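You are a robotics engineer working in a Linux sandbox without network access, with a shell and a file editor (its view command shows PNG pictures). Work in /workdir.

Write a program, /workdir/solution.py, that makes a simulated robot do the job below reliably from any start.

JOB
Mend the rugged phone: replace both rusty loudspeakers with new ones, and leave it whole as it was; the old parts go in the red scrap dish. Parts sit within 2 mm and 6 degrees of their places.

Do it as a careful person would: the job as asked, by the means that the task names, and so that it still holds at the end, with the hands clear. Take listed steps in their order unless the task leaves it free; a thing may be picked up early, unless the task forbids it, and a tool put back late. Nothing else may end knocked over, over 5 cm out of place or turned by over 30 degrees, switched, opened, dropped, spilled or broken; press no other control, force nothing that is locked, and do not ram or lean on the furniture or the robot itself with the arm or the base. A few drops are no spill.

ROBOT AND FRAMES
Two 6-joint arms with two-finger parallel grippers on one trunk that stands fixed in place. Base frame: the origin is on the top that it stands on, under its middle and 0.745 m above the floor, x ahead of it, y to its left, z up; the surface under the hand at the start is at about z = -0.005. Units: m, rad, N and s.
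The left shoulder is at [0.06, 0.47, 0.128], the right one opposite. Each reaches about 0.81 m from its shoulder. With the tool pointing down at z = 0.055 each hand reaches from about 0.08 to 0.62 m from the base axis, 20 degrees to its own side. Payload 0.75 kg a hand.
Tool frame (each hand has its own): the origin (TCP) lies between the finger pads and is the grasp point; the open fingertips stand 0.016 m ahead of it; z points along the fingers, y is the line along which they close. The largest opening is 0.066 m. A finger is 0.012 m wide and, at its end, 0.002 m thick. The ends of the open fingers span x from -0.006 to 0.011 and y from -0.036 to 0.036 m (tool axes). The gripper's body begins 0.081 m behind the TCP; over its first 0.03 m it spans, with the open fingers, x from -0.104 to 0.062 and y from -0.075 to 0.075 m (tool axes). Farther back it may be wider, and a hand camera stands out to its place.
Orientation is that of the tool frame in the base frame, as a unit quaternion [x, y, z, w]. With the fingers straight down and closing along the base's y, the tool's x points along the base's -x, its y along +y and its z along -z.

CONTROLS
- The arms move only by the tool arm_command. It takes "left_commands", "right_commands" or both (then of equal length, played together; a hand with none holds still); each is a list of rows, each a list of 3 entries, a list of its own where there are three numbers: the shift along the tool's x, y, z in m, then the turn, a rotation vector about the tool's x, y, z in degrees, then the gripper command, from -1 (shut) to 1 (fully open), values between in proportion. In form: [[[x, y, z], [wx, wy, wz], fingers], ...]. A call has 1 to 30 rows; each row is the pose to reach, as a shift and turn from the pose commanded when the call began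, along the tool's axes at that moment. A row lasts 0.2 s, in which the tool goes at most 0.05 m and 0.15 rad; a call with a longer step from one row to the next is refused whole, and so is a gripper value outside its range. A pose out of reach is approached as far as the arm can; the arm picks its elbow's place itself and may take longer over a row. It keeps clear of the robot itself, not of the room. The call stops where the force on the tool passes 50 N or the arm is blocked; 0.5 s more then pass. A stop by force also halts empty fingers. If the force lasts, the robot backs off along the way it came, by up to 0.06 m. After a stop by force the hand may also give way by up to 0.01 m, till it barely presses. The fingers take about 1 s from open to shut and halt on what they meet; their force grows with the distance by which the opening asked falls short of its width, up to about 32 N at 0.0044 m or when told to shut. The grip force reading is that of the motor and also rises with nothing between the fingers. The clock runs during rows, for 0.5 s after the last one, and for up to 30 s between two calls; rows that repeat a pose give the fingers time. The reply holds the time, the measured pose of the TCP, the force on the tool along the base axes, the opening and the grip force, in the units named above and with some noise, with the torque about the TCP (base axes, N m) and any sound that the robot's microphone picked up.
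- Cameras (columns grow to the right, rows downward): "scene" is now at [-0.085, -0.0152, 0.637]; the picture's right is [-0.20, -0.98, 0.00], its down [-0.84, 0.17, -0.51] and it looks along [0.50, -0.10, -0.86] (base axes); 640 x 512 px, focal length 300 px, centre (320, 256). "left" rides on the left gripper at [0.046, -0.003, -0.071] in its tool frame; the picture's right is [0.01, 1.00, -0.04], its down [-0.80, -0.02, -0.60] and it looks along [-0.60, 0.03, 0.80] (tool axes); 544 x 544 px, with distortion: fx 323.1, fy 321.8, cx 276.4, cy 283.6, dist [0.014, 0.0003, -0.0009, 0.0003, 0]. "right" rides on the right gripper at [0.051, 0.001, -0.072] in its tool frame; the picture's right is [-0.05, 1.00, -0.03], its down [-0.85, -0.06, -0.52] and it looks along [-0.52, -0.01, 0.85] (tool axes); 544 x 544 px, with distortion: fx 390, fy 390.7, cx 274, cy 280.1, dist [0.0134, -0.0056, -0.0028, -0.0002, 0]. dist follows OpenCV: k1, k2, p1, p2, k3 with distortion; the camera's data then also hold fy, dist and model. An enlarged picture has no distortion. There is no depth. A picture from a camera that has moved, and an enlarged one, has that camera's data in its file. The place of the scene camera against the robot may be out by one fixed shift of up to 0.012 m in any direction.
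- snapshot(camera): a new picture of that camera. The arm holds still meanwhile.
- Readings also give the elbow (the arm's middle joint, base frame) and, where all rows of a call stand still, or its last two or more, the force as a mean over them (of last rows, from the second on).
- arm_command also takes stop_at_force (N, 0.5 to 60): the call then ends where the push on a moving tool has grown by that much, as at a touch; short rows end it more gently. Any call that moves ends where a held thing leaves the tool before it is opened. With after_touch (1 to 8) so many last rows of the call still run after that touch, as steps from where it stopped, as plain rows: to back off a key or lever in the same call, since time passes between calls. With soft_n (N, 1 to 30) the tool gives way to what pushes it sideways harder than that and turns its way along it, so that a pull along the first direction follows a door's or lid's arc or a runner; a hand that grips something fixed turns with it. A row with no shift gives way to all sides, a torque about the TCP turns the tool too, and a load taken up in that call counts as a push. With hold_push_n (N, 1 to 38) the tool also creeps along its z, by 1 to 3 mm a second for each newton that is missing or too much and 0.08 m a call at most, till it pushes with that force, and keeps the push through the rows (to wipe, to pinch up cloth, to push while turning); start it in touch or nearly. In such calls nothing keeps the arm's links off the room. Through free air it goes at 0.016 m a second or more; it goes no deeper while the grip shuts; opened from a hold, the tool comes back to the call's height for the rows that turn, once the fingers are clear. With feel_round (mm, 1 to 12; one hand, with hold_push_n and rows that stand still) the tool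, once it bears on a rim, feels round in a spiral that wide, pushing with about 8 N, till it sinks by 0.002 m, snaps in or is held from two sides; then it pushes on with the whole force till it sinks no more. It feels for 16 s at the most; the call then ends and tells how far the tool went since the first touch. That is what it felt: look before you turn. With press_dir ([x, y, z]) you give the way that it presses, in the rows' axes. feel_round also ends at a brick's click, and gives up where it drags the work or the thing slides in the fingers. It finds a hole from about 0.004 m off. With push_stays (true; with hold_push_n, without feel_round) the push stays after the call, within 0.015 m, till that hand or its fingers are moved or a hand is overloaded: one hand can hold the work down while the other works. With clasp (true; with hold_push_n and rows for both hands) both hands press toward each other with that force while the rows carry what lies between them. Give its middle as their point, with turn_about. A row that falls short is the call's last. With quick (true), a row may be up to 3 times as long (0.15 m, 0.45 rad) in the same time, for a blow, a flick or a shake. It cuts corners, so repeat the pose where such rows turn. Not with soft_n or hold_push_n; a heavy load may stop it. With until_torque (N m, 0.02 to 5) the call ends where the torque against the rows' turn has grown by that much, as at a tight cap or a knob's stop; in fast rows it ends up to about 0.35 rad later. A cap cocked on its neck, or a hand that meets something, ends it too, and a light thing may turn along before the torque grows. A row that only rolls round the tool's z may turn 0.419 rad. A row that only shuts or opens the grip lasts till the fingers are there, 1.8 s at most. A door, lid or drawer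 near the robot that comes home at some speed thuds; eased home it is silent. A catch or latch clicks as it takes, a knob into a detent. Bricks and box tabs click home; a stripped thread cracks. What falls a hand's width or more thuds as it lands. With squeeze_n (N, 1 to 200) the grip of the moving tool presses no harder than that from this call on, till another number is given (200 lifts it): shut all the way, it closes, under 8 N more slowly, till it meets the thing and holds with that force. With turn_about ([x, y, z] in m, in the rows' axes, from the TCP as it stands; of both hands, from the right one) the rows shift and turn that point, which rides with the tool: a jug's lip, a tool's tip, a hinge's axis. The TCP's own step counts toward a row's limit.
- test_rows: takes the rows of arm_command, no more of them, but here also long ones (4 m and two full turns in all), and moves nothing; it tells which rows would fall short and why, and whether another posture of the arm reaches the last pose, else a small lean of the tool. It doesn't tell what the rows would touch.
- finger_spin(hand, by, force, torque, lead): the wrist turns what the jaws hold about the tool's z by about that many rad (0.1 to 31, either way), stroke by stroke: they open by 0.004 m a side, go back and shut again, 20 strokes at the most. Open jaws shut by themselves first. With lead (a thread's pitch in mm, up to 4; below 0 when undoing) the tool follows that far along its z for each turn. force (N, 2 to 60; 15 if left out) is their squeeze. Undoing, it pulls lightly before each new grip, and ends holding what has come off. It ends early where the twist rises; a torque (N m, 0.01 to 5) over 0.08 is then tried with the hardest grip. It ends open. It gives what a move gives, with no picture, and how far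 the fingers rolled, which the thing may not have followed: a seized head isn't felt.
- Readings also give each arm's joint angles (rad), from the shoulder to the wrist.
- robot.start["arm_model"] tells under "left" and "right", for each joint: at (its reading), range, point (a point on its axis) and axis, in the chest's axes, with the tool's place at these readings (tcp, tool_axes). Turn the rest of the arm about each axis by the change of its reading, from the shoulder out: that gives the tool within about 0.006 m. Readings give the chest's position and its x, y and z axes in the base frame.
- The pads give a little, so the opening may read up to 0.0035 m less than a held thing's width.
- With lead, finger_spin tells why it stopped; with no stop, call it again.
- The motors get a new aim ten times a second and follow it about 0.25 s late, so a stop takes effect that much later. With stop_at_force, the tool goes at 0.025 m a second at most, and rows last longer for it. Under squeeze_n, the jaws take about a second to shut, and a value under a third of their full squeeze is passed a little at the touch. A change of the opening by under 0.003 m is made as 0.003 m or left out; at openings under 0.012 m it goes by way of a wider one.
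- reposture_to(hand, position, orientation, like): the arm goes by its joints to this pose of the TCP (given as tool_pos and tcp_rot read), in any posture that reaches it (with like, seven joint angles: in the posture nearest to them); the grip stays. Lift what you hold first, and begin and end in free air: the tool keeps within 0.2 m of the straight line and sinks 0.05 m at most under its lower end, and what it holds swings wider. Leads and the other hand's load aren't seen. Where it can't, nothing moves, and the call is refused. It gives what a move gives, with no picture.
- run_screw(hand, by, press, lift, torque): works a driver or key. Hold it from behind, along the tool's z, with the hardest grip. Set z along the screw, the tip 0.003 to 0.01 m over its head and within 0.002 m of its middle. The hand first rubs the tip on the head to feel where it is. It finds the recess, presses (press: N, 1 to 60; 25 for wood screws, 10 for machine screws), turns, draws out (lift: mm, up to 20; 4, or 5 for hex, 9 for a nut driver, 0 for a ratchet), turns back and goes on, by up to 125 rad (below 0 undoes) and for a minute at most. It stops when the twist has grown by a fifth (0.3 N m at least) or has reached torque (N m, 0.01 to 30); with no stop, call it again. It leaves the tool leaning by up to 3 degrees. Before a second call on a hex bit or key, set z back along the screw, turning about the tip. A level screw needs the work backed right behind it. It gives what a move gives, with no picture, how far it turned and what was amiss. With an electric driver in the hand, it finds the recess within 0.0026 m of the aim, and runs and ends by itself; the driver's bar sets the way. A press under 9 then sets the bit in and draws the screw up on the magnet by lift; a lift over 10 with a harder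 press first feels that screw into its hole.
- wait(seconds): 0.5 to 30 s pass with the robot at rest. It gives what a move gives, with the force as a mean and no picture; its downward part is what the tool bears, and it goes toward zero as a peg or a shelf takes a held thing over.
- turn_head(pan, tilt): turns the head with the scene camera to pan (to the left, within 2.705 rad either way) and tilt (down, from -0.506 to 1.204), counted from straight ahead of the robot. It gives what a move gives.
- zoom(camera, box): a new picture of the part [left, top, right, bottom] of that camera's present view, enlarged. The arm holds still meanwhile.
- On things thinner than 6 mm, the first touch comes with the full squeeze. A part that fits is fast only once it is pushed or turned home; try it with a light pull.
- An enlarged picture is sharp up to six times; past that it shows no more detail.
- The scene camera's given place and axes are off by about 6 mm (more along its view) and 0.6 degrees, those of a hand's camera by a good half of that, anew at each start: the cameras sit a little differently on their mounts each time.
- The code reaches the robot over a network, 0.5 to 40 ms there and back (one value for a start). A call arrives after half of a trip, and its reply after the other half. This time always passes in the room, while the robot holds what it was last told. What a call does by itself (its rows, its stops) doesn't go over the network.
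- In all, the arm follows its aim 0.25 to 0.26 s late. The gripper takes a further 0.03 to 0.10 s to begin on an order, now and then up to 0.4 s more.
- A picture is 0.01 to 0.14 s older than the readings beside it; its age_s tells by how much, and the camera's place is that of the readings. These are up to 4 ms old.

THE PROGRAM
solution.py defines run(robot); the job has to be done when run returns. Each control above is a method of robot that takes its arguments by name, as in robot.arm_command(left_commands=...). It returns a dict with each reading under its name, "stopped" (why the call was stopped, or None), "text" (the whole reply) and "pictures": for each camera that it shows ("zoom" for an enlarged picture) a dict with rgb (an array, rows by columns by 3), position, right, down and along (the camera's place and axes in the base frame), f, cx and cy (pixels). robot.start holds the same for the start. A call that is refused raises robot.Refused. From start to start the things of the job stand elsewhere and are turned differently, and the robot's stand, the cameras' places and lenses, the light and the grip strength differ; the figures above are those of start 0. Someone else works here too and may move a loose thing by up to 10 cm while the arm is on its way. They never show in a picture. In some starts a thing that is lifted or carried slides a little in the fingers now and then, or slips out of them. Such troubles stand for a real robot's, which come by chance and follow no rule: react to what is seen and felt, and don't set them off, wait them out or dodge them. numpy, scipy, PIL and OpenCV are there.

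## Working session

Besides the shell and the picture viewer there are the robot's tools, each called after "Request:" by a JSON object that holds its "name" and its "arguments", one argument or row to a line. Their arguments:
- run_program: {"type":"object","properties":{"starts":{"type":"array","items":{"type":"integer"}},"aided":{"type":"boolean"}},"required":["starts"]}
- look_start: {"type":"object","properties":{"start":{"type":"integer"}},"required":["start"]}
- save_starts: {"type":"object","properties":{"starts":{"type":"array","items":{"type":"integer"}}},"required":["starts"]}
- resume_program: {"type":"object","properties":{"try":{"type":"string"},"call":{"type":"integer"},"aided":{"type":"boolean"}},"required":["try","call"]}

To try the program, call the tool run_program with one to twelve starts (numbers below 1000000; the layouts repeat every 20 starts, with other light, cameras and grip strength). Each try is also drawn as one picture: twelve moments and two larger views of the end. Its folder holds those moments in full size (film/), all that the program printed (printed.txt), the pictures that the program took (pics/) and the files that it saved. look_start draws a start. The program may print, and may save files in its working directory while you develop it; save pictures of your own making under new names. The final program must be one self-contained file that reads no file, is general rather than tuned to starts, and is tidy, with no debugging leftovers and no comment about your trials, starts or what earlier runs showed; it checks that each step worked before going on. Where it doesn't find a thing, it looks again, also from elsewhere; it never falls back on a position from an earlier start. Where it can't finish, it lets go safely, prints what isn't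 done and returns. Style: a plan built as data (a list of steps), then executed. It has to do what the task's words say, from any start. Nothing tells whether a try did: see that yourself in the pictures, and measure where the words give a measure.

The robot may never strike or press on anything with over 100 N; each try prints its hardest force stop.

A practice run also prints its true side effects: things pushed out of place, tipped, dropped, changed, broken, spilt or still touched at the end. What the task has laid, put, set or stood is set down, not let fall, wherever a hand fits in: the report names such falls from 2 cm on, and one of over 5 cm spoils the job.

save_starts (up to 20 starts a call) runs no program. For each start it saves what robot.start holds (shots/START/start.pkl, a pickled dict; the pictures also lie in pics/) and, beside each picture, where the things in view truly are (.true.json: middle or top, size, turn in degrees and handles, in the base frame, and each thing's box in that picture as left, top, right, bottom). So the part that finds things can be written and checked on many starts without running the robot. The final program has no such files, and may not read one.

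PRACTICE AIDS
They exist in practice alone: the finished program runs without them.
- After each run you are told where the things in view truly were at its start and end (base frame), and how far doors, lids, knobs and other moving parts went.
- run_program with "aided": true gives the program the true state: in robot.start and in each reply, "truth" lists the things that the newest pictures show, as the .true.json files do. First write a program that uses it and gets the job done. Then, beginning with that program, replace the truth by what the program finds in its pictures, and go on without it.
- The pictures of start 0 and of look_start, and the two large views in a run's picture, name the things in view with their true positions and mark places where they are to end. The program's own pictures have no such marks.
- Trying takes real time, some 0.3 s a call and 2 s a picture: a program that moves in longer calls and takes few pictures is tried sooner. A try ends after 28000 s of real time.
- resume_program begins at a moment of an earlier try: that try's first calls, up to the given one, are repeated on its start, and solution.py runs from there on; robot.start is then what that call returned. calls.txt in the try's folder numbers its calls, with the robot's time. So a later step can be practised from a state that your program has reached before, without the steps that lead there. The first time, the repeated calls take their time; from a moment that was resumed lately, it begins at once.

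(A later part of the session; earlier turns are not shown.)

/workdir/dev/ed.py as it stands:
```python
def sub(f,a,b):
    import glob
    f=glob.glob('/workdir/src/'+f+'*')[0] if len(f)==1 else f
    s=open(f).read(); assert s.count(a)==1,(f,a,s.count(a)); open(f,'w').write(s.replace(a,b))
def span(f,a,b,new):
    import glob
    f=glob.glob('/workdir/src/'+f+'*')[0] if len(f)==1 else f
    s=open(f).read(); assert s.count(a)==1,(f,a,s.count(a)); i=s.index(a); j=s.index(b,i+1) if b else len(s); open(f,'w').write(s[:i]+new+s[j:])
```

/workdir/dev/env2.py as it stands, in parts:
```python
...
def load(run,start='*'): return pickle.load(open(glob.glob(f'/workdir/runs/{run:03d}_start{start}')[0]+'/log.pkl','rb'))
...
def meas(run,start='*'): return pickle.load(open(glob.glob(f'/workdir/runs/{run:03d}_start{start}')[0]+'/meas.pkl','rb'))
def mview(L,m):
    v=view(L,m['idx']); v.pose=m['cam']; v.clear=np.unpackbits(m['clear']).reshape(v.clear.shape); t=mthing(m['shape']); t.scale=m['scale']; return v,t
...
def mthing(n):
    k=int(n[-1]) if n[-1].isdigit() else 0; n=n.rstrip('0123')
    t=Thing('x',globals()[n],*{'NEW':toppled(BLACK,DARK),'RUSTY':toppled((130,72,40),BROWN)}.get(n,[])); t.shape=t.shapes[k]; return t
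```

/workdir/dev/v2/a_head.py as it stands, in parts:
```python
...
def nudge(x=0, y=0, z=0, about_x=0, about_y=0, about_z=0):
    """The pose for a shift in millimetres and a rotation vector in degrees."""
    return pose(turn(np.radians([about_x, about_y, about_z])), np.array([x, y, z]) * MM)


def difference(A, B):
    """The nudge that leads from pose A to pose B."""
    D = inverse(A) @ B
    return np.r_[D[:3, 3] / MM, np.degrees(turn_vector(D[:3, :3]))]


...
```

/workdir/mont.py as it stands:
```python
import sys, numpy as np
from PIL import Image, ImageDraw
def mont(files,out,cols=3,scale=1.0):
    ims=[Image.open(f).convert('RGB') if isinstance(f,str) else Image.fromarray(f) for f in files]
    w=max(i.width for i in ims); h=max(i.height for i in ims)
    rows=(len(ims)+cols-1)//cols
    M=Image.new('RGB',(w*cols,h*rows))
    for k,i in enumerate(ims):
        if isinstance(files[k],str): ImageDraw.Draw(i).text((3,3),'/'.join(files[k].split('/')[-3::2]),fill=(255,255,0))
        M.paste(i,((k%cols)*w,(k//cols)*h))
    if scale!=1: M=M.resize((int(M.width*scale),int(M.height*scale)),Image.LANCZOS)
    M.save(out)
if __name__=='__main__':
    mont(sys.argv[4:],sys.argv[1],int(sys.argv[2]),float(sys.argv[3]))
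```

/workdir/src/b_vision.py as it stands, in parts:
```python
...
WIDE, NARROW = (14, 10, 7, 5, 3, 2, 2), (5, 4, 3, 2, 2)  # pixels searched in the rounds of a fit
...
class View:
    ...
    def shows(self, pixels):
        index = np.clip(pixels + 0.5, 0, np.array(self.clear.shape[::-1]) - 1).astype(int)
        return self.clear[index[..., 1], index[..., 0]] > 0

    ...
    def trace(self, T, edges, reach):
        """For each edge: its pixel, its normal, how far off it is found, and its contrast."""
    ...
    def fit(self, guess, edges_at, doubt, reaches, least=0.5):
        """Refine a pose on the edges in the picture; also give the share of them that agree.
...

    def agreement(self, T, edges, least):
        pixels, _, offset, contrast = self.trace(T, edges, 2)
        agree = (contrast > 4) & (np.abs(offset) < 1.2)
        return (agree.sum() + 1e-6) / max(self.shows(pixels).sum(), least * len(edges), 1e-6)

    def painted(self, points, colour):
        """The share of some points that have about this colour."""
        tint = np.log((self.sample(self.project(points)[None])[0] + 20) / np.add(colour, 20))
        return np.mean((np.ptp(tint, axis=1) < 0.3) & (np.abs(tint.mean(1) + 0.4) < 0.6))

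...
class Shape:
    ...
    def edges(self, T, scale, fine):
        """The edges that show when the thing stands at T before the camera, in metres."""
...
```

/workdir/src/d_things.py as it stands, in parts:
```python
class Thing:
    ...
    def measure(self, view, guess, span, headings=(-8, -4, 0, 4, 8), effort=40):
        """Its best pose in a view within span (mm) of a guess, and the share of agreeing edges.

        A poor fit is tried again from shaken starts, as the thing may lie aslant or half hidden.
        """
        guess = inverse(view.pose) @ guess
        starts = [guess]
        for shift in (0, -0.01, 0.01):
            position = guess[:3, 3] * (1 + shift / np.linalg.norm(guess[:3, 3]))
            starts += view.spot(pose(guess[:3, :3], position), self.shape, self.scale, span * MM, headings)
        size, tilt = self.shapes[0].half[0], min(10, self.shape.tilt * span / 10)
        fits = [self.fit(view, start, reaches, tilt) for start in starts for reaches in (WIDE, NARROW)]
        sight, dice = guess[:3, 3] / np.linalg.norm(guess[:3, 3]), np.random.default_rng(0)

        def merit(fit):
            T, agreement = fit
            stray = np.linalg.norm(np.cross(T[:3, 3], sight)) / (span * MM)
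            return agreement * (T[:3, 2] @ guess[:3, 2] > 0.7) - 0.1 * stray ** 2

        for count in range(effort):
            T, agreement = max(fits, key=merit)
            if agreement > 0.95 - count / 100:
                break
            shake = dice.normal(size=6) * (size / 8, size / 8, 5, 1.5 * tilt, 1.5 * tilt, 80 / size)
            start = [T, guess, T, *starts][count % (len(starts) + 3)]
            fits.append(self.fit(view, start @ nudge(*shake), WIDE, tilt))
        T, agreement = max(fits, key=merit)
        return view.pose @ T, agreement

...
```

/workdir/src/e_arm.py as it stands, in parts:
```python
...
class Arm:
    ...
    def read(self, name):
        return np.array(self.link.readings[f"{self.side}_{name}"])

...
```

```bash
cd /workdir && cat > tmp/q.py <<'E'
exec(open('dev/env2.py').read())
L=load(37,14)
for i in list(range(352,373))+list(range(432,448))+list(range(519,529)):
    c,kw,r=L[i]; s='right' if i<400 else 'left'
    if s+'_tool_pos' in r: print(i,c,round(r['t'],1),np.array(r[s+'_tool_pos'])*1e3,r[s+'_ft_force'],r[s+'_moment'],r[s+'_width'],[l for l in r['text'].split('\n') if l.startswith('heard')])
for i in range(0,len(L)):
    r=L[i][2]
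    if r['pictures'] and 'truth' in r and (i<20 or i>335):
        d={t['name']:t for t in r['truth']}
        if 'phone back cover' in d and 'clamped rugged phone' in d:
            a,b=d['phone back cover'],d['clamped rugged phone']
            print(i,a.get('centre'),a['yaw'],a.get('foot_top_z'),b.get('centre'),b['yaw'],b.get('foot_top_z'))
E
python3 tmp/q.py
```

```text
352 arm_command 331.5 [350.4   4.   55.5] [-3.1, -3.8, -0.9] [0.01, -0.03, -0.05] 0.0 []
353 arm_command 332.2 [350.3   4.5  55. ] [-1.5, -0.5, 0.3] [0.0, -0.06, -0.03] 0.0 []
354 arm_command 332.9 [350.    4.2  52.3] [-1.8, -2.3, 1.0] [-0.06, -0.02, -0.02] 0.0 []
355 arm_command 333.7 [350.5   4.8  52.4] [0.2, 0.4, 1.5] [-0.1, -0.02, 0.0] 0.0 []
356 arm_command 334.4 [350.5   5.   51.5] [1.3, 0.8, 2.6] [-0.11, 0.0, -0.02] 0.0 []
357 arm_command 335.1 [350.8   5.5  51.3] [1.7, 1.2, 5.6] [-0.12, 0.04, -0.04] 0.0 []
358 arm_command 335.9 [350.8   5.5  51.1] [1.7, 2.8, 9.2] [-0.16, 0.07, 0.02] 0.0 []
359 arm_command 336.8 [350.6   5.3  51.1] [2.2, 2.5, 9.4] [0.05, -0.14, -0.06] 0.0 []
360 arm_command 337.7 [350.1   5.   51.1] [2.3, 2.6, 11.5] [0.03, -0.07, -0.01] 0.0 []
361 arm_command 338.6 [350.1   4.7  51.1] [4.5, 4.9, 15.4] [-0.03, -0.05, -0.05] 0.0 []
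362 arm_command 339.6 [350.1   4.5  51. ] [1.3, 1.1, 17.3] [0.13, -0.12, 0.05] 0.0 []
363 arm_command 340.5 [350.3   4.5  50.9] [0.6, -0.6, 18.9] [0.24, -0.1, -0.06] 0.0 []
364 arm_command 341.4 [350.3   4.4  50.9] [5.3, 7.1, 21.6] [0.08, -0.1, -0.04] 0.0 []
365 arm_command 342.4 [350.3   4.3  50.9] [2.6, 3.2, 24.9] [0.26, -0.14, 0.0] 0.0 []
366 arm_command 343.3 [350.3   4.3  50.9] [3.2, 4.4, 27.6] [0.31, -0.29, -0.01] 0.0 []
367 arm_command 344.2 [350.3   4.2  50.9] [3.6, 4.2, 31.0] [0.37, -0.25, 0.03] 0.0 []
368 arm_command 345.2 [350.3   4.1  50.9] [10.3, 11.7, 36.3] [0.17, -0.25, 0.02] 0.0 []
369 arm_command 346.1 [350.2   3.8  51. ] [9.1, 13.6, 40.9] [0.19, -0.21, -0.08] 0.0 []
370 arm_command 347.4 [349.    2.8  51.4] [1.3, 1.3, -2.4] [0.0, 0.06, 0.02] 0.0 []
371 arm_command 348.6 [348.5   1.6  66.8] [-0.4, -2.1, -3.3] [0.04, 0.0, 0.02] 0.0 []
372 arm_command 350.1 [348.8   1.4  68.6] [-0.9, -1.2, -2.4] [0.01, 0.04, -0.02] 0.066 []
433 arm_command 405.1 [348.5   6.7  65. ] [3.5, -4.2, 0.1] [-0.08, -0.01, -0.06] 0.0 []
434 arm_command 405.9 [347.7   7.7  60.3] [2.5, -2.5, 0.8] [0.07, 0.02, 0.04] 0.0 []
435 arm_command 406.6 [347.8   7.6  60. ] [1.2, -1.4, 3.1] [0.09, 0.01, 0.03] 0.0 []
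436 arm_command 407.3 [347.9   7.5  59.8] [1.8, -2.1, 6.4] [0.17, 0.01, 0.0] 0.0 []
437 arm_command 408.2 [347.5   7.9  59.9] [-0.6, 1.0, 9.8] [0.04, -0.2, -0.02] 0.0 []
438 arm_command 409.2 [347.5   7.8  59.8] [2.2, -3.8, 14.1] [0.21, -0.03, -0.06] 0.0 []
439 arm_command 410.1 [347.5   7.8  59.7] [2.8, -4.6, 17.4] [0.22, -0.03, -0.04] 0.0 []
440 arm_command 411.0 [347.4   8.2  59.6] [-0.4, 0.1, 19.5] [0.05, -0.23, -0.01] 0.0 []
441 arm_command 412.0 [347.4   8.3  59.5] [1.1, -0.7, 21.5] [0.09, -0.18, 0.03] 0.0 []
442 arm_command 412.9 [347.5   8.6  58.9] [1.4, -3.4, 23.5] [0.08, -0.28, -0.01] 0.0 []
443 arm_command 413.8 [347.6   8.4  58.6] [2.3, -3.7, 27.8] [0.18, -0.3, -0.03] 0.0 ['heard: snap']
444 arm_command 415.0 [347.6   8.7  59.1] [-0.9, 2.0, 4.4] [0.01, 0.01, -0.04] 0.0 []
445 arm_command 416.1 [347.7   8.2  70. ] [0.1, -0.1, -3.9] [-0.09, 0.01, -0.04] 0.0 ['heard: pop']
446 arm_command 417.6 [347.9   7.9  71.3] [-0.2, 0.4, -3.4] [-0.05, 0.01, 0.01] 0.066 []
447 arm_command 418.6 [347.5   8.2  71.2] [-2.7, 3.2, -1.9] [-0.03, 0.01, -0.04] 0.066 []
519 arm_command 479.4 [347.4   5.2  59.8] [1.9, 0.5, 12.0] [0.3, 0.06, 0.01] 0.0 []
520 arm_command 480.4 [347.3   5.3  59.8] [-2.9, 4.4, 9.2] [0.09, -0.13, -0.03] 0.0 []
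521 arm_command 481.3 [347.3   5.1  59.7] [0.3, -1.4, 13.8] [0.2, 0.02, -0.02] 0.0 []
522 arm_command 482.2 [347.3   5.2  59.6] [-0.1, 0.7, 16.7] [0.13, -0.09, -0.07] 0.0 []
523 arm_command 483.2 [347.    5.3  59.7] [3.8, -4.4, 21.3] [0.25, -0.12, -0.07] 0.0 []
524 arm_command 484.1 [346.9   5.5  59.3] [2.5, -4.1, 24.6] [0.24, -0.13, 0.03] 0.0 []
525 arm_command 485.0 [346.7   5.3  58.3] [-2.6, 0.9, 24.2] [0.08, -0.31, 0.0] 0.0 ['heard: snap']
526 arm_command 486.1 [346.9   5.7  59.1] [-1.2, 2.1, 0.0] [-0.07, -0.03, -0.05] 0.0 []
527 arm_command 487.5 [346.9   5.4  70.8] [0.3, 0.8, -3.0] [-0.07, -0.04, -0.07] 0.0 []
528 arm_command 489.0 [348.2   5.5  73.1] [0.4, -0.2, -2.0] [0.04, -0.02, -0.02] 0.066 []
0 [0.348, 0.007, 0.029] -89.0 [0.023, 0.035] [0.348, 0.007, 0.014] -89.0 [-0.002, 0.03]
3 [0.348, 0.007, 0.029] -89.0 [0.023, 0.035] [0.348, 0.007, 0.014] -89.0 [-0.002, 0.03]
5 [0.348, 0.007, 0.029] -89.0 [0.023, 0.035] [0.348, 0.007, 0.014] -89.0 [-0.002, 0.03]
8 [0.348, 0.007, 0.029] -89.0 [0.023, 0.035] [0.348, 0.007, 0.014] -89.0 [-0.002, 0.03]
9 [0.348, 0.007, 0.029] -89.0 [0.023, 0.035] [0.348, 0.007, 0.014] -89.0 [-0.002, 0.03]
10 [0.348, 0.007, 0.029] -89.0 [0.023, 0.035] [0.348, 0.007, 0.014] -89.0 [-0.002, 0.03]
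11 [0.348, 0.007, 0.029] -89.0 [0.023, 0.035] [0.348, 0.007, 0.014] -89.0 [-0.002, 0.03]
12 [0.348, 0.007, 0.029] -89.0 [0.023, 0.035] [0.348, 0.007, 0.014] -89.0 [-0.002, 0.03]
13 [0.348, 0.007, 0.029] -89.0 [0.023, 0.035] [0.348, 0.007, 0.014] -89.0 [-0.002, 0.03]
14 [0.348, 0.007, 0.029] -89.0 [0.023, 0.035] [0.348, 0.007, 0.014] -89.0 [-0.002, 0.03]
15 [0.348, 0.007, 0.029] -89.0 [0.023, 0.035] [0.348, 0.007, 0.014] -89.0 [-0.002, 0.03]
16 [0.348, 0.007, 0.029] -89.0 [0.023, 0.035] [0.348, 0.007, 0.014] -89.0 [-0.002, 0.03]
17 [0.348, 0.007, 0.029] -89.0 [0.023, 0.035] [0.348, 0.007, 0.014] -89.0 [-0.002, 0.03]
18 [0.348, 0.007, 0.029] -89.0 [0.023, 0.035] [0.348, 0.007, 0.014] -89.0 [-0.002, 0.03]
19 [0.348, 0.007, 0.029] -89.0 [0.023, 0.035] [0.348, 0.007, 0.014] -89.0 [-0.002, 0.03]
340 [0.348, 0.007, 0.03] -89.0 [0.024, 0.036] [0.348, 0.007, 0.014] -89.0 [-0.002, 0.03]
343 [0.348, 0.006, 0.03] -89.0 [0.024, 0.036] [0.348, 0.007, 0.014] -89.0 [-0.002, 0.03]
349 [0.348, 0.006, 0.03] -89.0 [0.024, 0.036] [0.348, 0.007, 0.014] -89.0 [-0.002, 0.03]
351 [0.348, 0.006, 0.03] -89.0 [0.024, 0.036] [0.348, 0.007, 0.014] -89.0 [-0.002, 0.03]
376 [0.348, 0.006, 0.03] -89.0 [0.024, 0.036] [0.348, 0.006, 0.014] -89.0 [-0.002, 0.03]
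377 [0.348, 0.006, 0.03] -89.0 [0.024, 0.036] [0.348, 0.006, 0.014] -89.0 [-0.002, 0.03]
378 [0.348, 0.006, 0.03] -89.0 [0.024, 0.036] [0.348, 0.006, 0.014] -89.0 [-0.002, 0.03]
379 [0.348, 0.006, 0.03] -89.0 [0.024, 0.036] [0.348, 0.006, 0.014] -89.0 [-0.002, 0.03]
382 [0.348, 0.006, 0.03] -89.0 [0.024, 0.036] [0.348, 0.006, 0.014] -89.0 [-0.002, 0.03]
384 [0.348, 0.006, 0.03] -89.0 [0.024, 0.036] [0.348, 0.006, 0.014] -89.0 [-0.002, 0.03]
386 [0.348, 0.006, 0.03] -89.0 [0.024, 0.036] [0.348, 0.006, 0.014] -89.0 [-0.002, 0.03]
389 [0.348, 0.006, 0.03] -89.0 [0.024, 0.036] [0.348, 0.006, 0.014] -89.0 [-0.002, 0.03]
395 [0.348, 0.006, 0.03] -89.0 [0.024, 0.036] [0.348, 0.006, 0.014] -89.0 [-0.002, 0.03]
398 [0.348, 0.006, 0.04] -90.0 [0.034, 0.046] [0.348, 0.006, 0.014] -89.0 [-0.002, 0.03]
402 [0.305, 0.016, 0.058] -92.0 [0.051, 0.065] [0.348, 0.006, 0.014] -89.0 [-0.002, 0.03]
404 [0.336, 0.01, 0.044] -89.0 [0.037, 0.05] [0.348, 0.006, 0.014] -89.0 [-0.002, 0.03]
406 [0.347, 0.004, 0.04] -89.0 [0.034, 0.047] [0.348, 0.006, 0.014] -89.0 [-0.002, 0.03]
417 [0.346, 0.007, 0.033] -89.0 [0.026, 0.04] [0.347, 0.007, 0.014] -89.0 [-0.002, 0.03]
422 [0.348, 0.006, 0.033] -89.0 [0.027, 0.04] [0.347, 0.007, 0.014] -89.0 [-0.002, 0.03]
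426 [0.347, 0.006, 0.03] -89.0 [0.024, 0.037] [0.347, 0.007, 0.014] -89.0 [-0.002, 0.03]
432 [0.347, 0.006, 0.03] -89.0 [0.024, 0.036] [0.347, 0.007, 0.014] -89.0 [-0.002, 0.03]
451 [0.347, 0.007, 0.03] -89.0 [0.024, 0.036] [0.347, 0.007, 0.014] -89.0 [-0.002, 0.03]
452 [0.347, 0.007, 0.03] -89.0 [0.024, 0.036] [0.347, 0.007, 0.014] -89.0 [-0.002, 0.03]
453 [0.347, 0.007, 0.03] -89.0 [0.024, 0.036] [0.347, 0.007, 0.014] -89.0 [-0.002, 0.03]
454 [0.347, 0.007, 0.03] -89.0 [0.024, 0.036] [0.347, 0.007, 0.014] -89.0 [-0.002, 0.03]
456 [0.347, 0.007, 0.03] -89.0 [0.024, 0.036] [0.347, 0.007, 0.014] -89.0 [-0.002, 0.03]
458 [0.347, 0.007, 0.03] -89.0 [0.024, 0.036] [0.347, 0.007, 0.014] -89.0 [-0.002, 0.03]
462 [0.347, 0.007, 0.03] -89.0 [0.024, 0.036] [0.347, 0.007, 0.014] -89.0 [-0.002, 0.03]
471 [0.347, 0.007, 0.03] -89.0 [0.024, 0.036] [0.347, 0.007, 0.014] -89.0 [-0.002, 0.03]
474 [0.347, 0.007, 0.03] -89.0 [0.024, 0.036] [0.347, 0.007, 0.014] -89.0 [-0.002, 0.03]
477 [0.348, 0.006, 0.041] -89.0 [0.035, 0.047] [0.347, 0.007, 0.014] -89.0 [-0.002, 0.03]
481 [0.303, 0.014, 0.06] -93.0 [0.053, 0.067] [0.347, 0.007, 0.014] -89.0 [-0.002, 0.03]
483 [0.336, 0.012, 0.043] -89.0 [0.037, 0.049] [0.347, 0.007, 0.014] -89.0 [-0.002, 0.03]
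485 [0.349, 0.01, 0.041] -89.0 [0.035, 0.047] [0.347, 0.007, 0.014] -89.0 [-0.002, 0.03]
494 [0.347, 0.005, 0.034] -89.0 [0.027, 0.04] [0.347, 0.007, 0.014] -89.0 [-0.002, 0.03]
497 [0.348, 0.007, 0.033] -89.0 [0.027, 0.039] [0.347, 0.007, 0.014] -89.0 [-0.002, 0.03]
503 [0.348, 0.006, 0.03] -89.0 [0.024, 0.036] [0.348, 0.006, 0.014] -89.0 [-0.002, 0.03]
510 [0.348, 0.006, 0.03] -89.0 [0.024, 0.036] [0.348, 0.006, 0.014] -89.0 [-0.002, 0.03]
512 [0.348, 0.006, 0.03] -89.0 [0.024, 0.036] [0.348, 0.006, 0.014] -89.0 [-0.002, 0.03]
531 [0.348, 0.006, 0.029] -89.0 [0.023, 0.035] [0.348, 0.006, 0.014] -89.0 [-0.002, 0.03]
532 [0.348, 0.006, 0.029] -89.0 [0.023, 0.035] [0.348, 0.006, 0.014] -89.0 [-0.002, 0.03]
```

```bash
cd /workdir && cat ov.py rv.py dev/redo.py; sed -i "s/toppled((130,72,40),BROWN)/toppled(RUST,BROWN)/" dev/env2.py; python3 ov.py 37:19:118,120,122; W=200 ./tr 37 19 | sed -n '/^39[0-9] == fit/,/^470/p' | head -70
```

```text
exec(open('/workdir/dev/env2.py').read())
ims=[]
for a in sys.argv[1:]:
    run,st,ks=a.split(':'); L=load(int(run),st); M=meas(int(run),st)
    for k in map(int,ks.split(',')):
        m=M[k]; v,t=mview(L,m); T=inverse(v.pose)@m['T']; sm=t.shape.half[0]<20 and v.focal[0]<500
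        im=overlay(v,T,t.shape.edges(T,t.scale,True),3 if sm else 1,500 if sm else None); cv2.putText(im,f'{st}:{k}',(5,25),0,.8,(255,255,0),2); ims.append(im)
mont(ims,'tmp/a.png',3 if len(ims)!=4 else 2,.9)
# rv.py RUN:START:m,m ... : overlays of re-done measurements
exec(open('/workdir/dev/env2.py').read())
ims=[]
for a in sys.argv[1:]:
    run,st,ks=a.split(':'); L=load(int(run),st); M=meas(int(run),st)
    for k in map(int,ks.split(',')):
        m=M[k]; v,t=mview(L,m); T,q=t.measure(v,m['guess'],m['span'],*m['a'][:1],**{k:v for k,v in m['kw'].items() if k!='doubt'}); print(k,q,T[:3,3],T[2,2]); T=inverse(v.pose)@T; sm=t.shape.half[0]<20
        im=overlay(v,T,t.shape.edges(T,t.scale,True),2 if sm else 1,500 if sm else None); cv2.putText(im,f'{st}:{k} {q:.2f}',(5,25),0,.8,(255,255,0),2); ims.append(im)
mont(ims,'tmp/a.png',3 if len(ims)!=4 else 2,.8)
# redo.py RUN START [m..] : redo logged measurements with the present source
exec(open('/workdir/dev/env2.py').read())
run,st=int(sys.argv[1]),sys.argv[2]; L=load(run,st); M=meas(run,st); tot=0
for k in map(int,sys.argv[3:]) if sys.argv[3:] else range(len(M)):
    m=M[k]
    if m['shape']=='SHUT_PHONE': continue
    v,t=mview(L,m); t0=time.time(); T,q=t.measure(v,m['guess'],m['span'],*m['a'][:1],**{k:v for k,v in m['kw'].items() if k!='doubt'}); tot+=time.time()-t0
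    d=difference(m['T'],T)
    if sys.argv[3:] or (q>.6)!=(m['q']>.6) or (q>.6 and abs(d).max()>1.5) or .45<q<.75: print(k,L[m['idx']][1].get('camera'),m['shape'],f"{m['q']:.2f} -> {q:.2f}",d.round(1),f'{time.time()-t0:.1f}s')
print(len(M),'total %.0f s'%tot)
390 == fit_speaker 1
394 m106 scene PHONE 0.94 [5.1 10.4 -0.3 0.7 -0.7 -2. ]
395 m107 scene NEW 1.0 [3.4 6.8 11.5 -0.3 1.4 0.1]
396 m108 scene NEW 0.99 [6.9 7.5 7.6 -0.2 -0.5 -1.9]
396 seat_error [-0.3 -0.9 0 0 0 0.1]
396 seat_error [63.8 0.9 0 0 0 -179.9]
396 == fit_speaker 2
398 m109 scene PHONE 0.96 [1. -3.5 4.9 0.8 -0.7 0 ]
399 m110 scene NEW 1.0 [3.4 6.8 11.4 -0.3 1.5 0 ]
400 m111 scene NEW 1.0 [1.3 -3.8 5.3 0.4 -0.4 -0.1]
400 seat_error [-0.5 -0.8 0 0 0 -0.1]
400 seat_error [64.1 0.8 0 0 0 179.9]
400 - pick_up left new loudspeaker 180 24
403 m112 left NEW 1.0 [10.9 11.6 7.4 0.6 -0.4 1.9]
406 m113 left NEW 1.0 [0.6 0.6 -2.3 0.2 0.3 -0.1]
409 settle 2 [-0.7 0 0.3] [0.2 -0.2 0.1]
410 m114 left NEW 1.0 [0.8 -1.6 0.4 0 -0.2 0.3]
412 settle 1 [0.5 0.2 0.3] [0.2 0 -0.1]
413 m115 left NEW 1.0 [0.3 -0.2 0.2 0 -0.1 -0.1]
414 grasp w 0.027 of 28.0 hold [-0.3 0.3 0.1 0.2 -0.1 -0.1] head 180 lean 24 q [1.1 0.7 1.3 0.2 0.7 -0.3]
416 m116 left NEW 1.0 [0.1 -0.4 -0.1 -0.2 0 0 ]
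419 m117 left NEW 1.0 [0.1 0 0 0 0 0 ]
419 m118 left PHONE 0.77 [-26.1 -9.1 -3.9 1. -0.1 2.8]
419 - insert left 
421 m119 left NEW 0.97 [0 0 0 -0.1 0.2 0.1]
421 m120 left PHONE 0.66 [-2.1 0.6 0 0.2 0.2 0.2]
431 settle 9 [0.5 -1.3 1.5] [0 -0.3 0 ]
432 m121 left NEW 0.98 [0 0 0 0.1 -0.3 0 ]
432 m122 left PHONE 0.59 [1.6 0.7 -0.5 -0.2 -0.1 0 ]
432 SETBACK the phone is not where it was
434 == fit_speaker 2
438 m123 scene PHONE 0.94 [29.2 3.4 1. 0.7 -0.9 -3.1]
439 m124 scene NEW 1.0 [2.2 -6. 8.5 0 -0.6 0 ]
439 seat_error [-0.5 -1. 0 0 0 0.1]
439 seat_error [64.1 1. 0 0 0 -179.9]
441 m125 left NEW 0.97 [0 0 0 0 -0.1 0 ]
441 m126 left PHONE 0.96 [-5.8 -7.6 1.7 0.2 -0.1 2.9]
441 - insert left 
443 m127 left NEW 0.94 [0 0 0 0 0.1 0 ]
443 m128 left PHONE 1.0 [-1.2 -0.8 -1.1 0 0.1 0 ]
444 settle 0 [0.3 0.2 1. ] [0.1 -0.1 0.1]
445 m129 left NEW 0.98 [0 0 0 -0.1 -0.2 0 ]
445 m130 left PHONE 0.95 [-0.4 0.3 -0.1 0 0 0.2]
451 lower 54.4/2 53.1/2 52.7/3 51.3/3 50.7/4 50.6/12
452 m131 left NEW 1.0 [0 0 0 0 -0.1 0 ]
452 m132 left PHONE 0.93 [-0.6 0.1 -0.1 0 0.1 0.1]
452 seat_error [-0.7 0.3 1.1 0.1 0.1 -0.3]
454 - press_home left new loudspeaker 14
458 settle 1 [0.6 0 0.2] [-0.3 0.1 0 ]
459 m133 left NEW 0.9 [-3.1 7.9 -5.4 0.9 1.3 -1.1]
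461 settle 2 [-0.4 -0.2 1.8] [-0.2 -0.1 0.2]
462 m134 left NEW 0.89 [0.3 -0.2 -0.2 0.3 0 0 ]
470 lower 54.5/2 51.8/2 50.5/2 48.2/2 47.9/4 47.9/6 47.4/11
```

View /workdir/tmp/a.png

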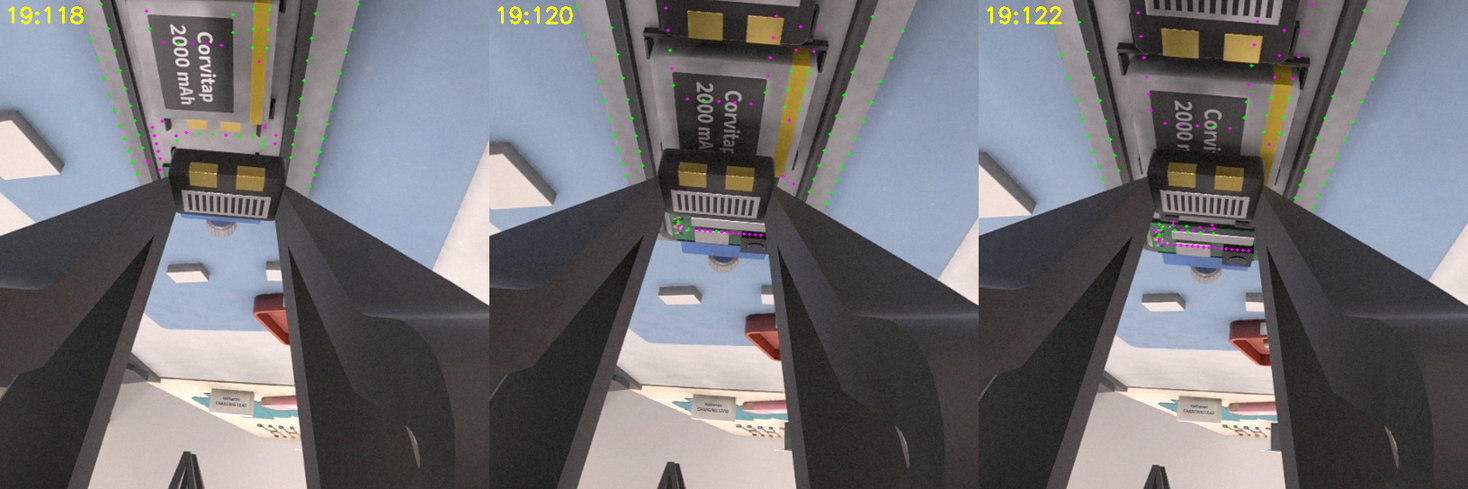

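```bash
cd /workdir && cp -r src dev/v3 && cat > dev/stress.py <<'E'
# stress.py SHAPE runs... : hover measurements from perturbed guesses
exec(open('/workdir/dev/env2.py').read())
name=sys.argv[1]; rng=np.random.default_rng(1); res=[]; t0=time.time()
for d in sorted(sum([glob.glob(f'/workdir/runs/{int(r):03d}_start*') for r in sys.argv[2:]],[])):
    L=pickle.load(open(d+'/log.pkl','rb')); M=pickle.load(open(d+'/meas.pkl','rb'))
    for k,m in enumerate(M):
        if m['shape']==name and m['span']==35 and L[m['idx']][1].get('camera')!='scene':
            v,t=mview(L,m); ref=m['T']
            if '037_start19' in d and k==118: ref,q=t.measure(v,ref@nudge(22),10); print('ref',q)
            elif m['q']<0.75: continue
            for j in range(3):
                g=ref@nudge(*rng.normal(size=6)*(9,9,6,1,1,3)) if j else m['guess']
                T,q=t.measure(v,g,35,range(-16,17,4)); e=difference(ref,T); bad=np.abs(e[:3]).max()>3
                res.append((bad,q))
                if bad or q<.75: print(d[-11:],k,j,'%.2f -> %.2f'%(m['q'],q),e.round(1))
r=np.array(res); print(len(r),'bad',r[:,0].sum(),'good q pct',np.percentile(r[r[:,0]==0,1],[0,5,50]),'%.1f s each'%((time.time()-t0)/len(r)))
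E
python3 dev/stress.py PHONE 36 37
```

```text
036_start13 116 2 0.90 -> 0.74 [-4.9 -1.8  4.   0.6  0.6 -0.3]
037_start14 147 2 0.84 -> 0.71 [ 2.4  2.3 -3.5  2.  -1.4 -0.6]
ref 1.0000000125
037_start19 118 0 0.77 -> 0.75 [-17.7   0.   -0.1   0.1  -0.3  -0. ]
117 bad 3.0 good q pct [0.78 0.82 0.96] 0.5 s each
```

```bash
cd /workdir && cat > tmp/e.py <<'E'
exec(open('dev/ed.py').read())
span('b','    def agreement(self','    def painted','''    def agreement(self, T, edges, least):
        """The share of the edges that are found; those across a thing weigh as much as those along it."""
        pixels, _, offset, contrast = self.trace(T, edges, 2)
        shown, across = self.shows(pixels), np.abs(edges[:, 6]) > 0.7
        weights = 1 / (8 + np.where(across, shown[across].sum(), shown[~across].sum()))
        share = (weights @ ((contrast > 4) & (np.abs(offset) < 1.2)) + 1e-9) / (weights @ shown + 1e-9)
        return share * min(1, (shown.sum() + 1e-9) / (least * len(edges) + 1e-9))

''')
sub('d','''        for count in range(effort):
            T, agreement = max(fits, key=merit)''','''        T, agreement = max(fits, key=merit)
        if 0.3 < agreement < 0.9:
            fits += [self.fit(view, T @ nudge(x), WIDE, tilt) for x in range(-span, span + 1, 5)]
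        for count in range(effort):
            T, agreement = max(fits, key=merit)''')
sub('d','''        A poor fit is tried again from shaken starts, as the thing may lie aslant or half hidden.''','''        A poor fit is slid along and shaken, as the thing may lie aslant or half hidden.''')
E
python3 tmp/e.py; python3 dev/stress.py PHONE 36 37; python3 dev/stress.py COVER 36 37;  python3 dev/stress.py DISH 36 37
```

```text
036_start13 116 2 0.90 -> 0.75 [-4.9 -1.8  4.   0.6  0.6 -0.3]
037_start14 147 2 0.84 -> 0.74 [ 2.4  2.3 -3.5  2.  -1.4 -0.6]
ref 1.0
117 bad 2.0 good q pct [0.78 0.83 0.95] 0.6 s each
114 bad 0.0 good q pct [0.82 0.87 1.  ] 0.2 s each
036_start10 39 1 1.00 -> 0.95 [ 0.2  3.4  0.2 -0.1  0.8  0. ]
036_start13 51 2 0.90 -> 0.92 [-0.5 -3.7 -0.8  3.9 -0.  -0. ]
037_start23 58 1 1.00 -> 0.98 [ 0.  -3.  -1.1  2.9  0.4 -0.2]
72 bad 3.0 good q pct [0.83 0.88 1.  ] 0.1 s each
```

```bash
cd /workdir && for s in 14 15 17 18 19 23; do echo == $s; python3 dev/redo.py 37 $s | cut -c1-120; done; cat tmp/falsep.py
```

```text
== 14
0 scene COVER 0.82 -> 0.86 [ 0.1  0.4 -0.4  0.4 -1.6 -1.3] 0.2s
4 scene NEW 0.98 -> 0.98 [-1.2 -1.9  3.5 -0.6  0.1 -0.1] 0.1s
34 scene DISH 0.95 -> 0.96 [ 2.5 -8.1 -6.8  9.7 -3.7  2.7] 0.1s
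106 right PHONE 0.98 -> 1.00 [ 2.4 -0.2  0.4  0.   0.5  0.2] 0.1s
161 total 23 s
== 15
3 scene DISH 0.98 -> 0.96 [-0.2  3.9 -1.5 -8.   0.5  0.4] 0.1s
17 scene COVER 0.69 -> 0.67 [ 0.1 -0.   0.1 -0.1 -0.2 -0. ] 0.5s
19 scene COVER 0.59 -> 0.63 [-0.6  0.   0.6  0.6  0.5  0. ] 0.2s
20 scene COVER 0.69 -> 0.68 [-0.2 -0.  -0.  -0.1  0.3  0. ] 0.5s
28 scene RUSTY 1.00 -> 1.00 [ 0.9 -1.2 -2.5 -0.5  0.1 -0.1] 0.1s
41 scene DISH 0.96 -> 0.96 [-0.2  3.9 -1.7 -7.9  0.5  0.4] 0.1s
50 scene DISH 0.98 -> 0.95 [-0.2  3.4 -0.8 -8.   0.5  0.3] 0.1s
91 left NEW 0.89 -> 0.89 [ 0.   0.2 -0.1  1.8  0.   0.5] 0.2s
140 left PHONE 0.94 -> 0.74 [ 0.8 -0.   0.  -0.   0.4 -0. ] 1.1s
146 total 28 s
== 17
36 scene RUSTY 1.00 -> 1.00 [-0.   1.1 -1.5  0.1 -0.1 -0. ] 0.1s
123 total 19 s
== 18
0 scene COVER 0.84 -> 0.87 [ 0.5 -1.1  1.9  1.4  1.   0.6] 0.2s
2 scene DISH 0.96 -> 0.89 [-13.6   4.6  14.7   0.2  -1.3   0.2] 0.1s
55 scene RUSTY 0.96 -> 0.98 [ 2.2 -0.9 -3.1 -0.2 -0.5 -0. ] 0.1s
151 total 27 s
== 19
118 left PHONE 0.77 -> 1.00 [21.   0.   0.   0.1  0.1 -0.1] 0.7s
120 left PHONE 0.66 -> 0.71 [-10.6  -0.    0.   -0.1  -0.1   0.1] 1.2s
122 left PHONE 0.59 -> 0.89 [19.1  0.  -0.1  0.3  0.3 -0. ] 1.4s
161 total 31 s
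== 23
3 scene DISH 0.89 -> 0.91 [ 0.  -3.3 -0.8  9.2 -1.1 -0.8] 0.2s
4 scene NEW 0.96 -> 0.97 [ 1.   1.9 -3.9  0.7 -0.3  0.1] 0.1s
9 scene NEW 0.96 -> 0.97 [ 0.6  2.3 -3.7  0.6 -0.4 -0. ] 0.1s
175 total 27 s
exec(open('/workdir/dev/env2.py').read())
ims=[]
for d in sorted(glob.glob('runs/03[56]_start*'))+['runs/032_start3']:
    run,st=int(d[5:8]),d.split('start')[1]; L=load(run,st); best=[]
    zs=[i for i,l in enumerate(L) if l[0]=='zoom']; zs=zs[3:9:2]+zs[-8:-4:2] if run>32 else [z for z in zs if z>128][:12]
    for i in zs:
        v=view(L,i); ray=v.pose[:3,2]; mid=pose(position=v.pose[:3,3]-ray*v.pose[2,3]/ray[2])
        for t in (Thing('n',NEW,*toppled(BLACK,DARK)),Thing('r',RUSTY,*toppled(RUST,BROWN))):
            for g in t.candidates(v,mid,110,t.shapes[1:]):
                T,q=t.measure(v,g,35); best.append((round(float(q),2),t.name,t.shapes.index(t.shape),i))
                if q>.5: T=inverse(v.pose)@T; im=overlay(v,T,t.shape.edges(T,t.scale,True),2,300); cv2.putText(im,f'{st} {best[-1]}',(5,25),0,.6,(255,255,0),2); ims.append(im)
    print(run,st,sorted(best)[::-1][:4],flush=True)
mont(ims[:20],'tmp/a.png',5,.8)
```

```bash
cd /workdir && W=200 ./tr 37 23 | grep -n SETBACK; W=160 ./tr 37 23 | awk '/left the tool/{f=1} f' | head -100
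```

```text
191:364 SETBACK stopped in row 7 (left hand): the held thing left the tool; the commanded pose is now the measured one
211:441 SETBACK the hand does not come to rest at the new loudspeaker
231:495 SETBACK the hand does not come to rest at the new loudspeaker
364 !! [] stopped in row 7 (left hand): the held thing left the tool; the commanded pose is now the measured one
364 SETBACK stopped in row 7 (left hand): the held thing left the tool; the commanded pose is now the measured one
366 == fit_speaker 2
369 m107 scene PHONE 0.95 [-0.3 -6.4 6.2 0.5 -0.9 -0.1]
370 m108 scene NEW 1.0 [-9.3 21.9 -33.5 2.1 1.2 -5.8]
371 m109 scene NEW 0.98 [0.6 -9.4 15.2 -0.7 -0.3 0 ]
371 seat_error [-1. -0.7 0 0 0 -0.1]
371 seat_error [65.1 0.7 0 0 0 179.9]
371 - pick_up left new loudspeaker 180 0
375 m110 left NEW 1.0 [21.7 7.3 0 0.3 -0.5 6.9]
378 m111 left NEW 1.0 [0.4 -2.6 -0.8 0.1 0.5 0.3]
379 settle 0 [1.7 0.2 1.9] [-0.1 0 0.1]
380 m112 left NEW 1.0 [-0.9 -0.8 -0.2 0.1 0.1 -0.1]
393 settle 12 [-0.8 0 -0.2] [-0.5 -0.4 -0.1]
396 m113 left NEW 1.0 [-0.2 -1. 0 -0.1 0 0.1]
408 settle 12 [-1. -0.2 0.2] [-1. -0.8 0.1]
411 m114 left NEW 1.0 [-0.2 -0.1 0 0.1 0.3 -0.1]
423 settle 12 [-1. -0.5 0.3] [-0.7 -0.2 0 ]
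426 m115 left NEW 1.0 [-0.1 0.3 0.2 0.1 0.1 0.1]
438 settle 12 [-1.1 0 -0.4] [-0.9 -0.6 -0.1]
441 m116 left NEW 1.0 [0 -0.3 -0.2 0.1 -0.4 -0.1]
441 SETBACK the hand does not come to rest at the new loudspeaker
443 == fit_speaker 2
447 m117 scene PHONE 0.94 [-0.4 -6.1 10.8 0.5 -0.7 0.2]
448 m118 scene NEW 1.0 [-17.3 1.8 6.3 1. 1.6 -7. ]
449 m119 scene NEW 0.99 [0.7 -9.4 15.9 -0.7 -0.4 0 ]
449 seat_error [-0.9 -0.5 0 0 0 -0.2]
449 seat_error [65.1 0.5 0 0 0 179.8]
449 - pick_up right new loudspeaker 0 24
454 m120 right NEW 1.0 [16. -1.4 -12.9 2.2 1.2 1.8]
457 m121 right NEW 0.99 [2.4 -0.7 2.1 -0.4 0.3 -0.1]
458 settle 0 [-0.3 0.7 1.3] [-0.1 -0.2 0 ]
459 m122 right NEW 0.99 [0.5 0 0.2 -0.2 -0.3 0.2]
467 settle 7 [-0.7 1.1 3.4] [0.3 -0.1 -0.1]
470 m123 right NEW 0.97 [0.5 0.1 0 0 -0.1 -0.1]
477 settle 7 [-0.3 0.1 3. ] [-0.2 -0.2 -0.2]
480 m124 right NEW 0.98 [0.1 -0.3 -0.2 0.1 0.2 0 ]
483 settle 3 [0.5 0.5 4.3] [0.3 -0.4 0 ]
486 m125 right NEW 0.99 [-0.3 -0.1 0.4 -0.1 0 -0.1]
492 settle 6 [-0.1 2. 4.2] [0.4 -0.6 0 ]
495 m126 right NEW 0.98 [-0.2 -0.1 0.2 0.1 0 -0.1]
495 SETBACK the hand does not come to rest at the new loudspeaker
497 == fit_speaker 2
502 m127 scene PHONE 0.95 [-0.8 -6. 10.7 0.5 -0.9 -0.1]
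503 m128 scene NEW 1.0 [-14.3 6.1 12.2 0.9 1.6 -1.7]
504 m129 scene NEW 0.98 [0 -9. 15. -0.5 -0.4 0.1]
504 seat_error [-1. -0.7 0 0 0 -0.1]
504 seat_error [65.1 0.7 0 0 0 179.9]
504 - pick_up left new loudspeaker 180 0
508 m130 left NEW 0.99 [21.8 7.4 0.7 -0.3 -0.3 6.8]
511 m131 left NEW 1.0 [0.4 -2.6 -1.1 0 0.6 0.2]
513 settle 1 [1. 0 1.8] [0.3 0.2 -0.4]
514 m132 left NEW 1.0 [-1.1 -0.9 0.2 -0.1 -0.1 0.1]
527 settle 12 [-0.6 0.9 0.7] [-0.3 -0.2 0.2]
530 m133 left NEW 1.0 [0.1 -0.6 -0.1 0.1 -0.1 -0.1]
542 settle 12 [-1. 0.2 0.4] [-0.5 -0.2 0 ]
545 m134 left NEW 1.0 [-0.1 -0.1 0.1 0.2 -0.3 0 ]
557 settle 12 [-0.6 -0.8 0.7] [-0.1 -0.4 0 ]
560 m135 left NEW 1.0 [-0.2 0.3 -0.1 -0.4 0.5 0.1]
570 settle 10 [-0.6 0.1 0.1] [-0.4 -0.3 0 ]
571 m136 left NEW 1.0 [0.1 -0.7 -0.2 0.4 0 0 ]
572 grasp w 0.027 of 28.3 hold [0.4 -0.9 -0.2 -0.7 -0.3 0 ] head 180 lean 0 q [1.2 0.5 1.5 0 1.1 0.7]
574 m137 left NEW 1.0 [0.3 0.9 0 0.1 0.2 0 ]
577 m138 left NEW 1.0 [0 0 0 0 -0.1 0 ]
577 m139 left PHONE 0.99 [-10.5 -23.2 1.5 -0.2 -0.4 6.8]
577 - insert left 
579 m140 left NEW 0.99 [0 0 0 -0.1 0 0 ]
579 m141 left PHONE 0.96 [-2.8 0.5 -1. 0.1 0.1 0.1]
586 settle 6 [0.4 0 0.1] [-0.5 0 0.1]
587 m142 left NEW 1.0 [0 0 0 0 0.1 0 ]
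587 m143 left PHONE 0.96 [-0.5 1. 0.1 0.1 0.1 0.1]
590 settle 3 [0 0.3 0 ] [-0.5 0 -0.2]
591 m144 left NEW 0.99 [0 0 0 0.1 0.3 -0.1]
591 m145 left PHONE 0.96 [0.1 0.1 0 0 0 0 ]
596 lower 53.2/2 51.3/1 50.1/3 49.8/6 49.8/8
597 m146 left NEW 0.92 [0 0 0 0 0 -0.]
597 m147 left PHONE 0.97 [-0.1 0 0 0 0 -0.1]
597 seat_error [0.2 0.2 0.1 -0.4 0.5 0.1]
599 - press_home left new loudspeaker 14
602 settle 0 [0.5 0.3 2. ] [0.1 -0.1 -0.3]
603 m148 left NEW 0.89 [-0.9 0.4 0.1 1. -0.1 -0.3]
609 lower 56.3/3 55.6/2 53.5/2 52.7/7 52.6/13
610 press 52.7/14
614 m149 left NEW 0.92 [-0.3 0 0 -0.8 -0.2 0.3]
614 m150 left PHONE 0.97 [0.9 -0.4 0.2 0 0 0 ]
614 seat_error [-0.2 0.2 0 -0.2 0.1 0.1]
614 == fit_speaker 2
618 m151 scene PHONE 0.95 [14.5 14.5 5.3 0.5 -0.8 -6.9]
619 m152 scene NEW 0.98 [-14. -6.6 11. 0.8 1. -7.1]
620 m153 scene NEW 0.99 [0.5 -9.3 15.5 -0.7 -0.5 -0.1]
620 seat_error [64.4 -0.3 0 0 0 180 ]
620 seat_error [-1. -0.5 0 0 0 -0.3]
620 seat_error [-0.3 0.3 0 0 0 0 ]
620 seat_error [65.2 0.5 0 0 0 179.7]
620 == close_phone
622 m154 scene COVER 1.0 [-0.6 3.8 -4. -0.3 -0.8 -0.1]
624 m155 scene PHONE 0.95 [-0.4 -6.5 10.7 0.5 -0.7 0 ]
624 - pick_up left cover 0 0
627 m156 left COVER 0.97 [-11.8 -1.2 -8.3 2.7 -2.7 7.2]
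630 m157 left COVER 1.0 [-4.7 1.8 0.3 0 0.2 0.4]
```

```bash
cd /workdir && python3 ov.py 37:23:108,113,124 37:15:17,20,140; cat > tmp/q.py <<'E'
exec(open('dev/env2.py').read())
L=load(37,23)
for s,R in (('left',range(379,409)),('right',range(459,468))):
  for i in R:
    c,kw,r=L[i]
    if c=='arm_command':
        row=kw[s+'_commands'][-1]
        print(i,np.array(r[s+'_tool_pos'])*1e3,r[s+'_ft_force'],(np.array(r[s+'_joint angles'])*1e3).astype(int),np.array(row[0])*1e3,np.array(row[1]))
print([(t['name'],t['centre'],t['yaw']) for t in L[396][2]['truth'] if 'centre' in t])
E
python3 tmp/q.py
```

```text
379 [223.9  22.1  36.4] [-0.3, -0.9, 2.6] [1197  513    0 1485   59 1119  703] [-4.8  9.  14.4] [-0.17 -0.63 -0.97]
381 [223.1  22.6  28.3] [-1.3, 0.1, 3.8] [1197  524    0 1497   63 1098  703] [ 2.4 -1.5  8.8] [0.34 0.17 0.69]
382 [222.9  22.3  27.6] [-0.1, -2.5, 4.9] [1197  524    0 1501   65 1094  703] [0.2 0.5 1.1] [-0.17 -0.06  0.11]
383 [222.6  22.2  27.1] [-0.1, -1.8, 4.8] [1199  524    0 1503   61 1091  703] [-0.2  0.6  1.2] [-0.17 -0.06  0.11]
384 [222.2  22.1  26.3] [-1.5, -1.9, 5.9] [1199  524    0 1504   66 1086  698] [-2.7  3.2  0.7] [ 0.17  0.17 -0.69]
385 [222.3  22.2  26.3] [-1.4, 2.0, -0.7] [1201  524    0 1504   63 1086  702] [-1.3 -4.  -6.8] [ 0.4  -1.03  0.11]
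386 [222.3  22.2  26.2] [-1.8, 1.2, -1.3] [1201  524    0 1504   63 1086  702] [-0.1  0.   0. ] [-0.06 -0.11 -0.  ]
387 [222.3  22.2  26.2] [-1.4, 0.9, -0.1] [1201  524    0 1504   63 1086  702] [-0.2  0.1  0.1] [-0.06 -0.06 -0.  ]
388 [222.3  22.2  26.2] [-2.6, 1.2, -0.9] [1201  524    0 1504   63 1086  702] [-0.2  0.1  0. ] [-0.06 -0.06 -0.06]
389 [222.3  22.2  26.2] [-2.5, 0.8, 0.1] [1201  524    0 1504   63 1086  702] [-0.2  0.2  0. ] [-0.   -0.06  0.  ]
390 [222.3  22.2  26.2] [-1.3, 1.1, 0.8] [1201  524    0 1504   63 1086  702] [-0.2  0.1  0. ] [-0.06 -0.06 -0.  ]
391 [222.3  22.2  26.2] [-2.2, 0.7, 0.3] [1201  524    0 1504   63 1086  702] [-0.2  0.1  0. ] [-0.   -0.06 -0.  ]
392 [222.4  22.2  26.1] [-1.6, 0.0, 0.8] [1204  524    0 1504   51 1086  714] [-0.2  0.1  0. ] [-0.06 -0.06 -0.  ]
393 [222.4  22.2  26.1] [-2.1, 0.1, 0.4] [1204  524    0 1504   51 1086  714] [-1.5  1.5 -0. ] [-0.29 -0.29  0.  ]
394 [222.4  21.9  26.2] [1.0, -2.8, -0.8] [1206  524    0 1504   49 1084  716] [ 5.6 -5.2 -2.2] [0.4  0.52 0.29]
395 [222.3  23.   28.5] [1.2, -2.4, -1.9] [1206  518    0 1504   45 1093  716] [ -2.4  -2.9 -10.8] [ 0.63 -0.86  0.06]
397 [222.4  23.2  27.2] [-0.4, -1.1, 2.1] [1199  518    0 1510   61 1084  702] [ 2.   8.1 16.8] [-0.74  1.83 -0.29]
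398 [222.   23.4  26.7] [-3.9, 6.9, 1.5] [1197  522    0 1506   68 1091  700] [-3.6 -2.7 -2.8] [ 0.52 -0.34  0.  ]
399 [222.   23.3  26.7] [-0.7, 1.8, 2.0] [1199  522    0 1506   66 1093  702] [ 1.7 -1.3 -3.6] [ 0.   -0.57  0.06]
400 [222.3  22.7  26.7] [-0.5, -1.9, 1.7] [1199  522    0 1504   65 1089  702] [0.7 0.9 1. ] [-0.29  0.    0.06]
401 [222.4  22.4  26.7] [-0.5, -2.3, 0.9] [1199  522    0 1504   65 1087  702] [-0.3  0.1  0. ] [-0.06 -0.06 -0.  ]
402 [222.4  22.5  26.7] [-1.4, -0.3, -0.3] [1201  522    0 1504   59 1087  702] [-0.   0.5  0. ] [-0.11 -0.   -0.  ]
403 [222.4  22.6  26.6] [-2.7, 1.4, -0.3] [1203  522    0 1506   54 1087  707] [-1.5  1.5 -0.1] [-0.23 -0.23 -0.23]
404 [222.6  22.5  26.5] [-1.4, -2.7, 3.5] [1206  522    0 1504   44 1086  723] [-1.4  1.4  0. ] [-0.11 -0.23 -0.29]
405 [222.6  22.6  26.5] [-2.3, -0.6, 1.5] [1206  522    0 1506   44 1086  721] [-1.4  1.7  0. ] [-0.34 -0.23  0.23]
406 [222.6  22.6  26.5] [-2.6, -1.6, 2.8] [1206  522    0 1506   44 1086  719] [-0.2  0.1  0. ] [-0.   -0.11 -0.11]
407 [222.6  22.6  26.5] [-2.8, -1.5, 2.8] [1206  522    0 1506   44 1086  719] [-0.2  0.2  0. ] [-0.06 -0.   -0.23]
408 [222.6  22.7  26.5] [-3.1, -1.2, -0.1] [1208  522    0 1506   37 1086  723] [-0.1  0.1  0. ] [-0.06 -0.06  0.  ]
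460 [222.9  28.5  23.9] [0.7, -0.1, 4.7] [ 1112   677     0  1290   419  1164 -1637] [ 5.8 -0.6  5.9] [ 0.23 -0.57  0.06]
461 [223.   28.5  23.8] [-1.0, -0.6, 5.5] [ 1112   677     0  1292   419  1164 -1642] [0.5 0.7 2.1] [-0.11  0.46 -0.23]
462 [223.1  28.5  23.7] [1.2, 0.0, 12.2] [ 1112   675     0  1293   419  1161 -1648] [1.2 0.7 2.1] [-0.23  0.06  0.17]
463 [223.   28.6  23.6] [0.5, -1.3, 12.8] [ 1112   675     0  1295   421  1159 -1649] [1.  0.4 1.9] [-0.11  0.11  0.4 ]
464 [223.1  28.7  23.6] [0.0, -2.2, 11.6] [ 1112   675     0  1295   421  1159 -1648] [ 0.2 -1.9 -0. ] [0.23 0.06 0.06]
465 [223.1  28.8  23.6] [-0.9, -2.6, 15.3] [ 1112   675     0  1295   421  1157 -1648] [1.  0.2 1.6] [-0.17  0.06  0.11]
466 [223.1  28.9  23.6] [-1.6, -7.2, 15.3] [ 1112   675     0  1295   421  1157 -1644] [1.  0.4 2. ] [-0.17  0.11  0.11]
467 [223.   29.   23.6] [-2.8, -10.2, 17.3] [ 1112   675     0  1295   421  1157 -1644] [1.  0.5 1.8] [-0.23  0.06  0.  ]Traceback (most recent call last):
  File "/workdir/tmp/q.py", line 9, in <module>
    print([(t['name'],t['centre'],t['yaw']) for t in L[396][2]['truth'] if 'centre' in t])
                                  ~^^^^^^^
KeyError: 'yaw'
```

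View /workdir/tmp/a.png

```text
The path /workdir/tmp/a.png does not exist. Please provide a valid path.
```

```bash
cd /workdir && python3 ov.py 37:23:108,113,124 37:15:17,20,140
```

```text
(no output)
```

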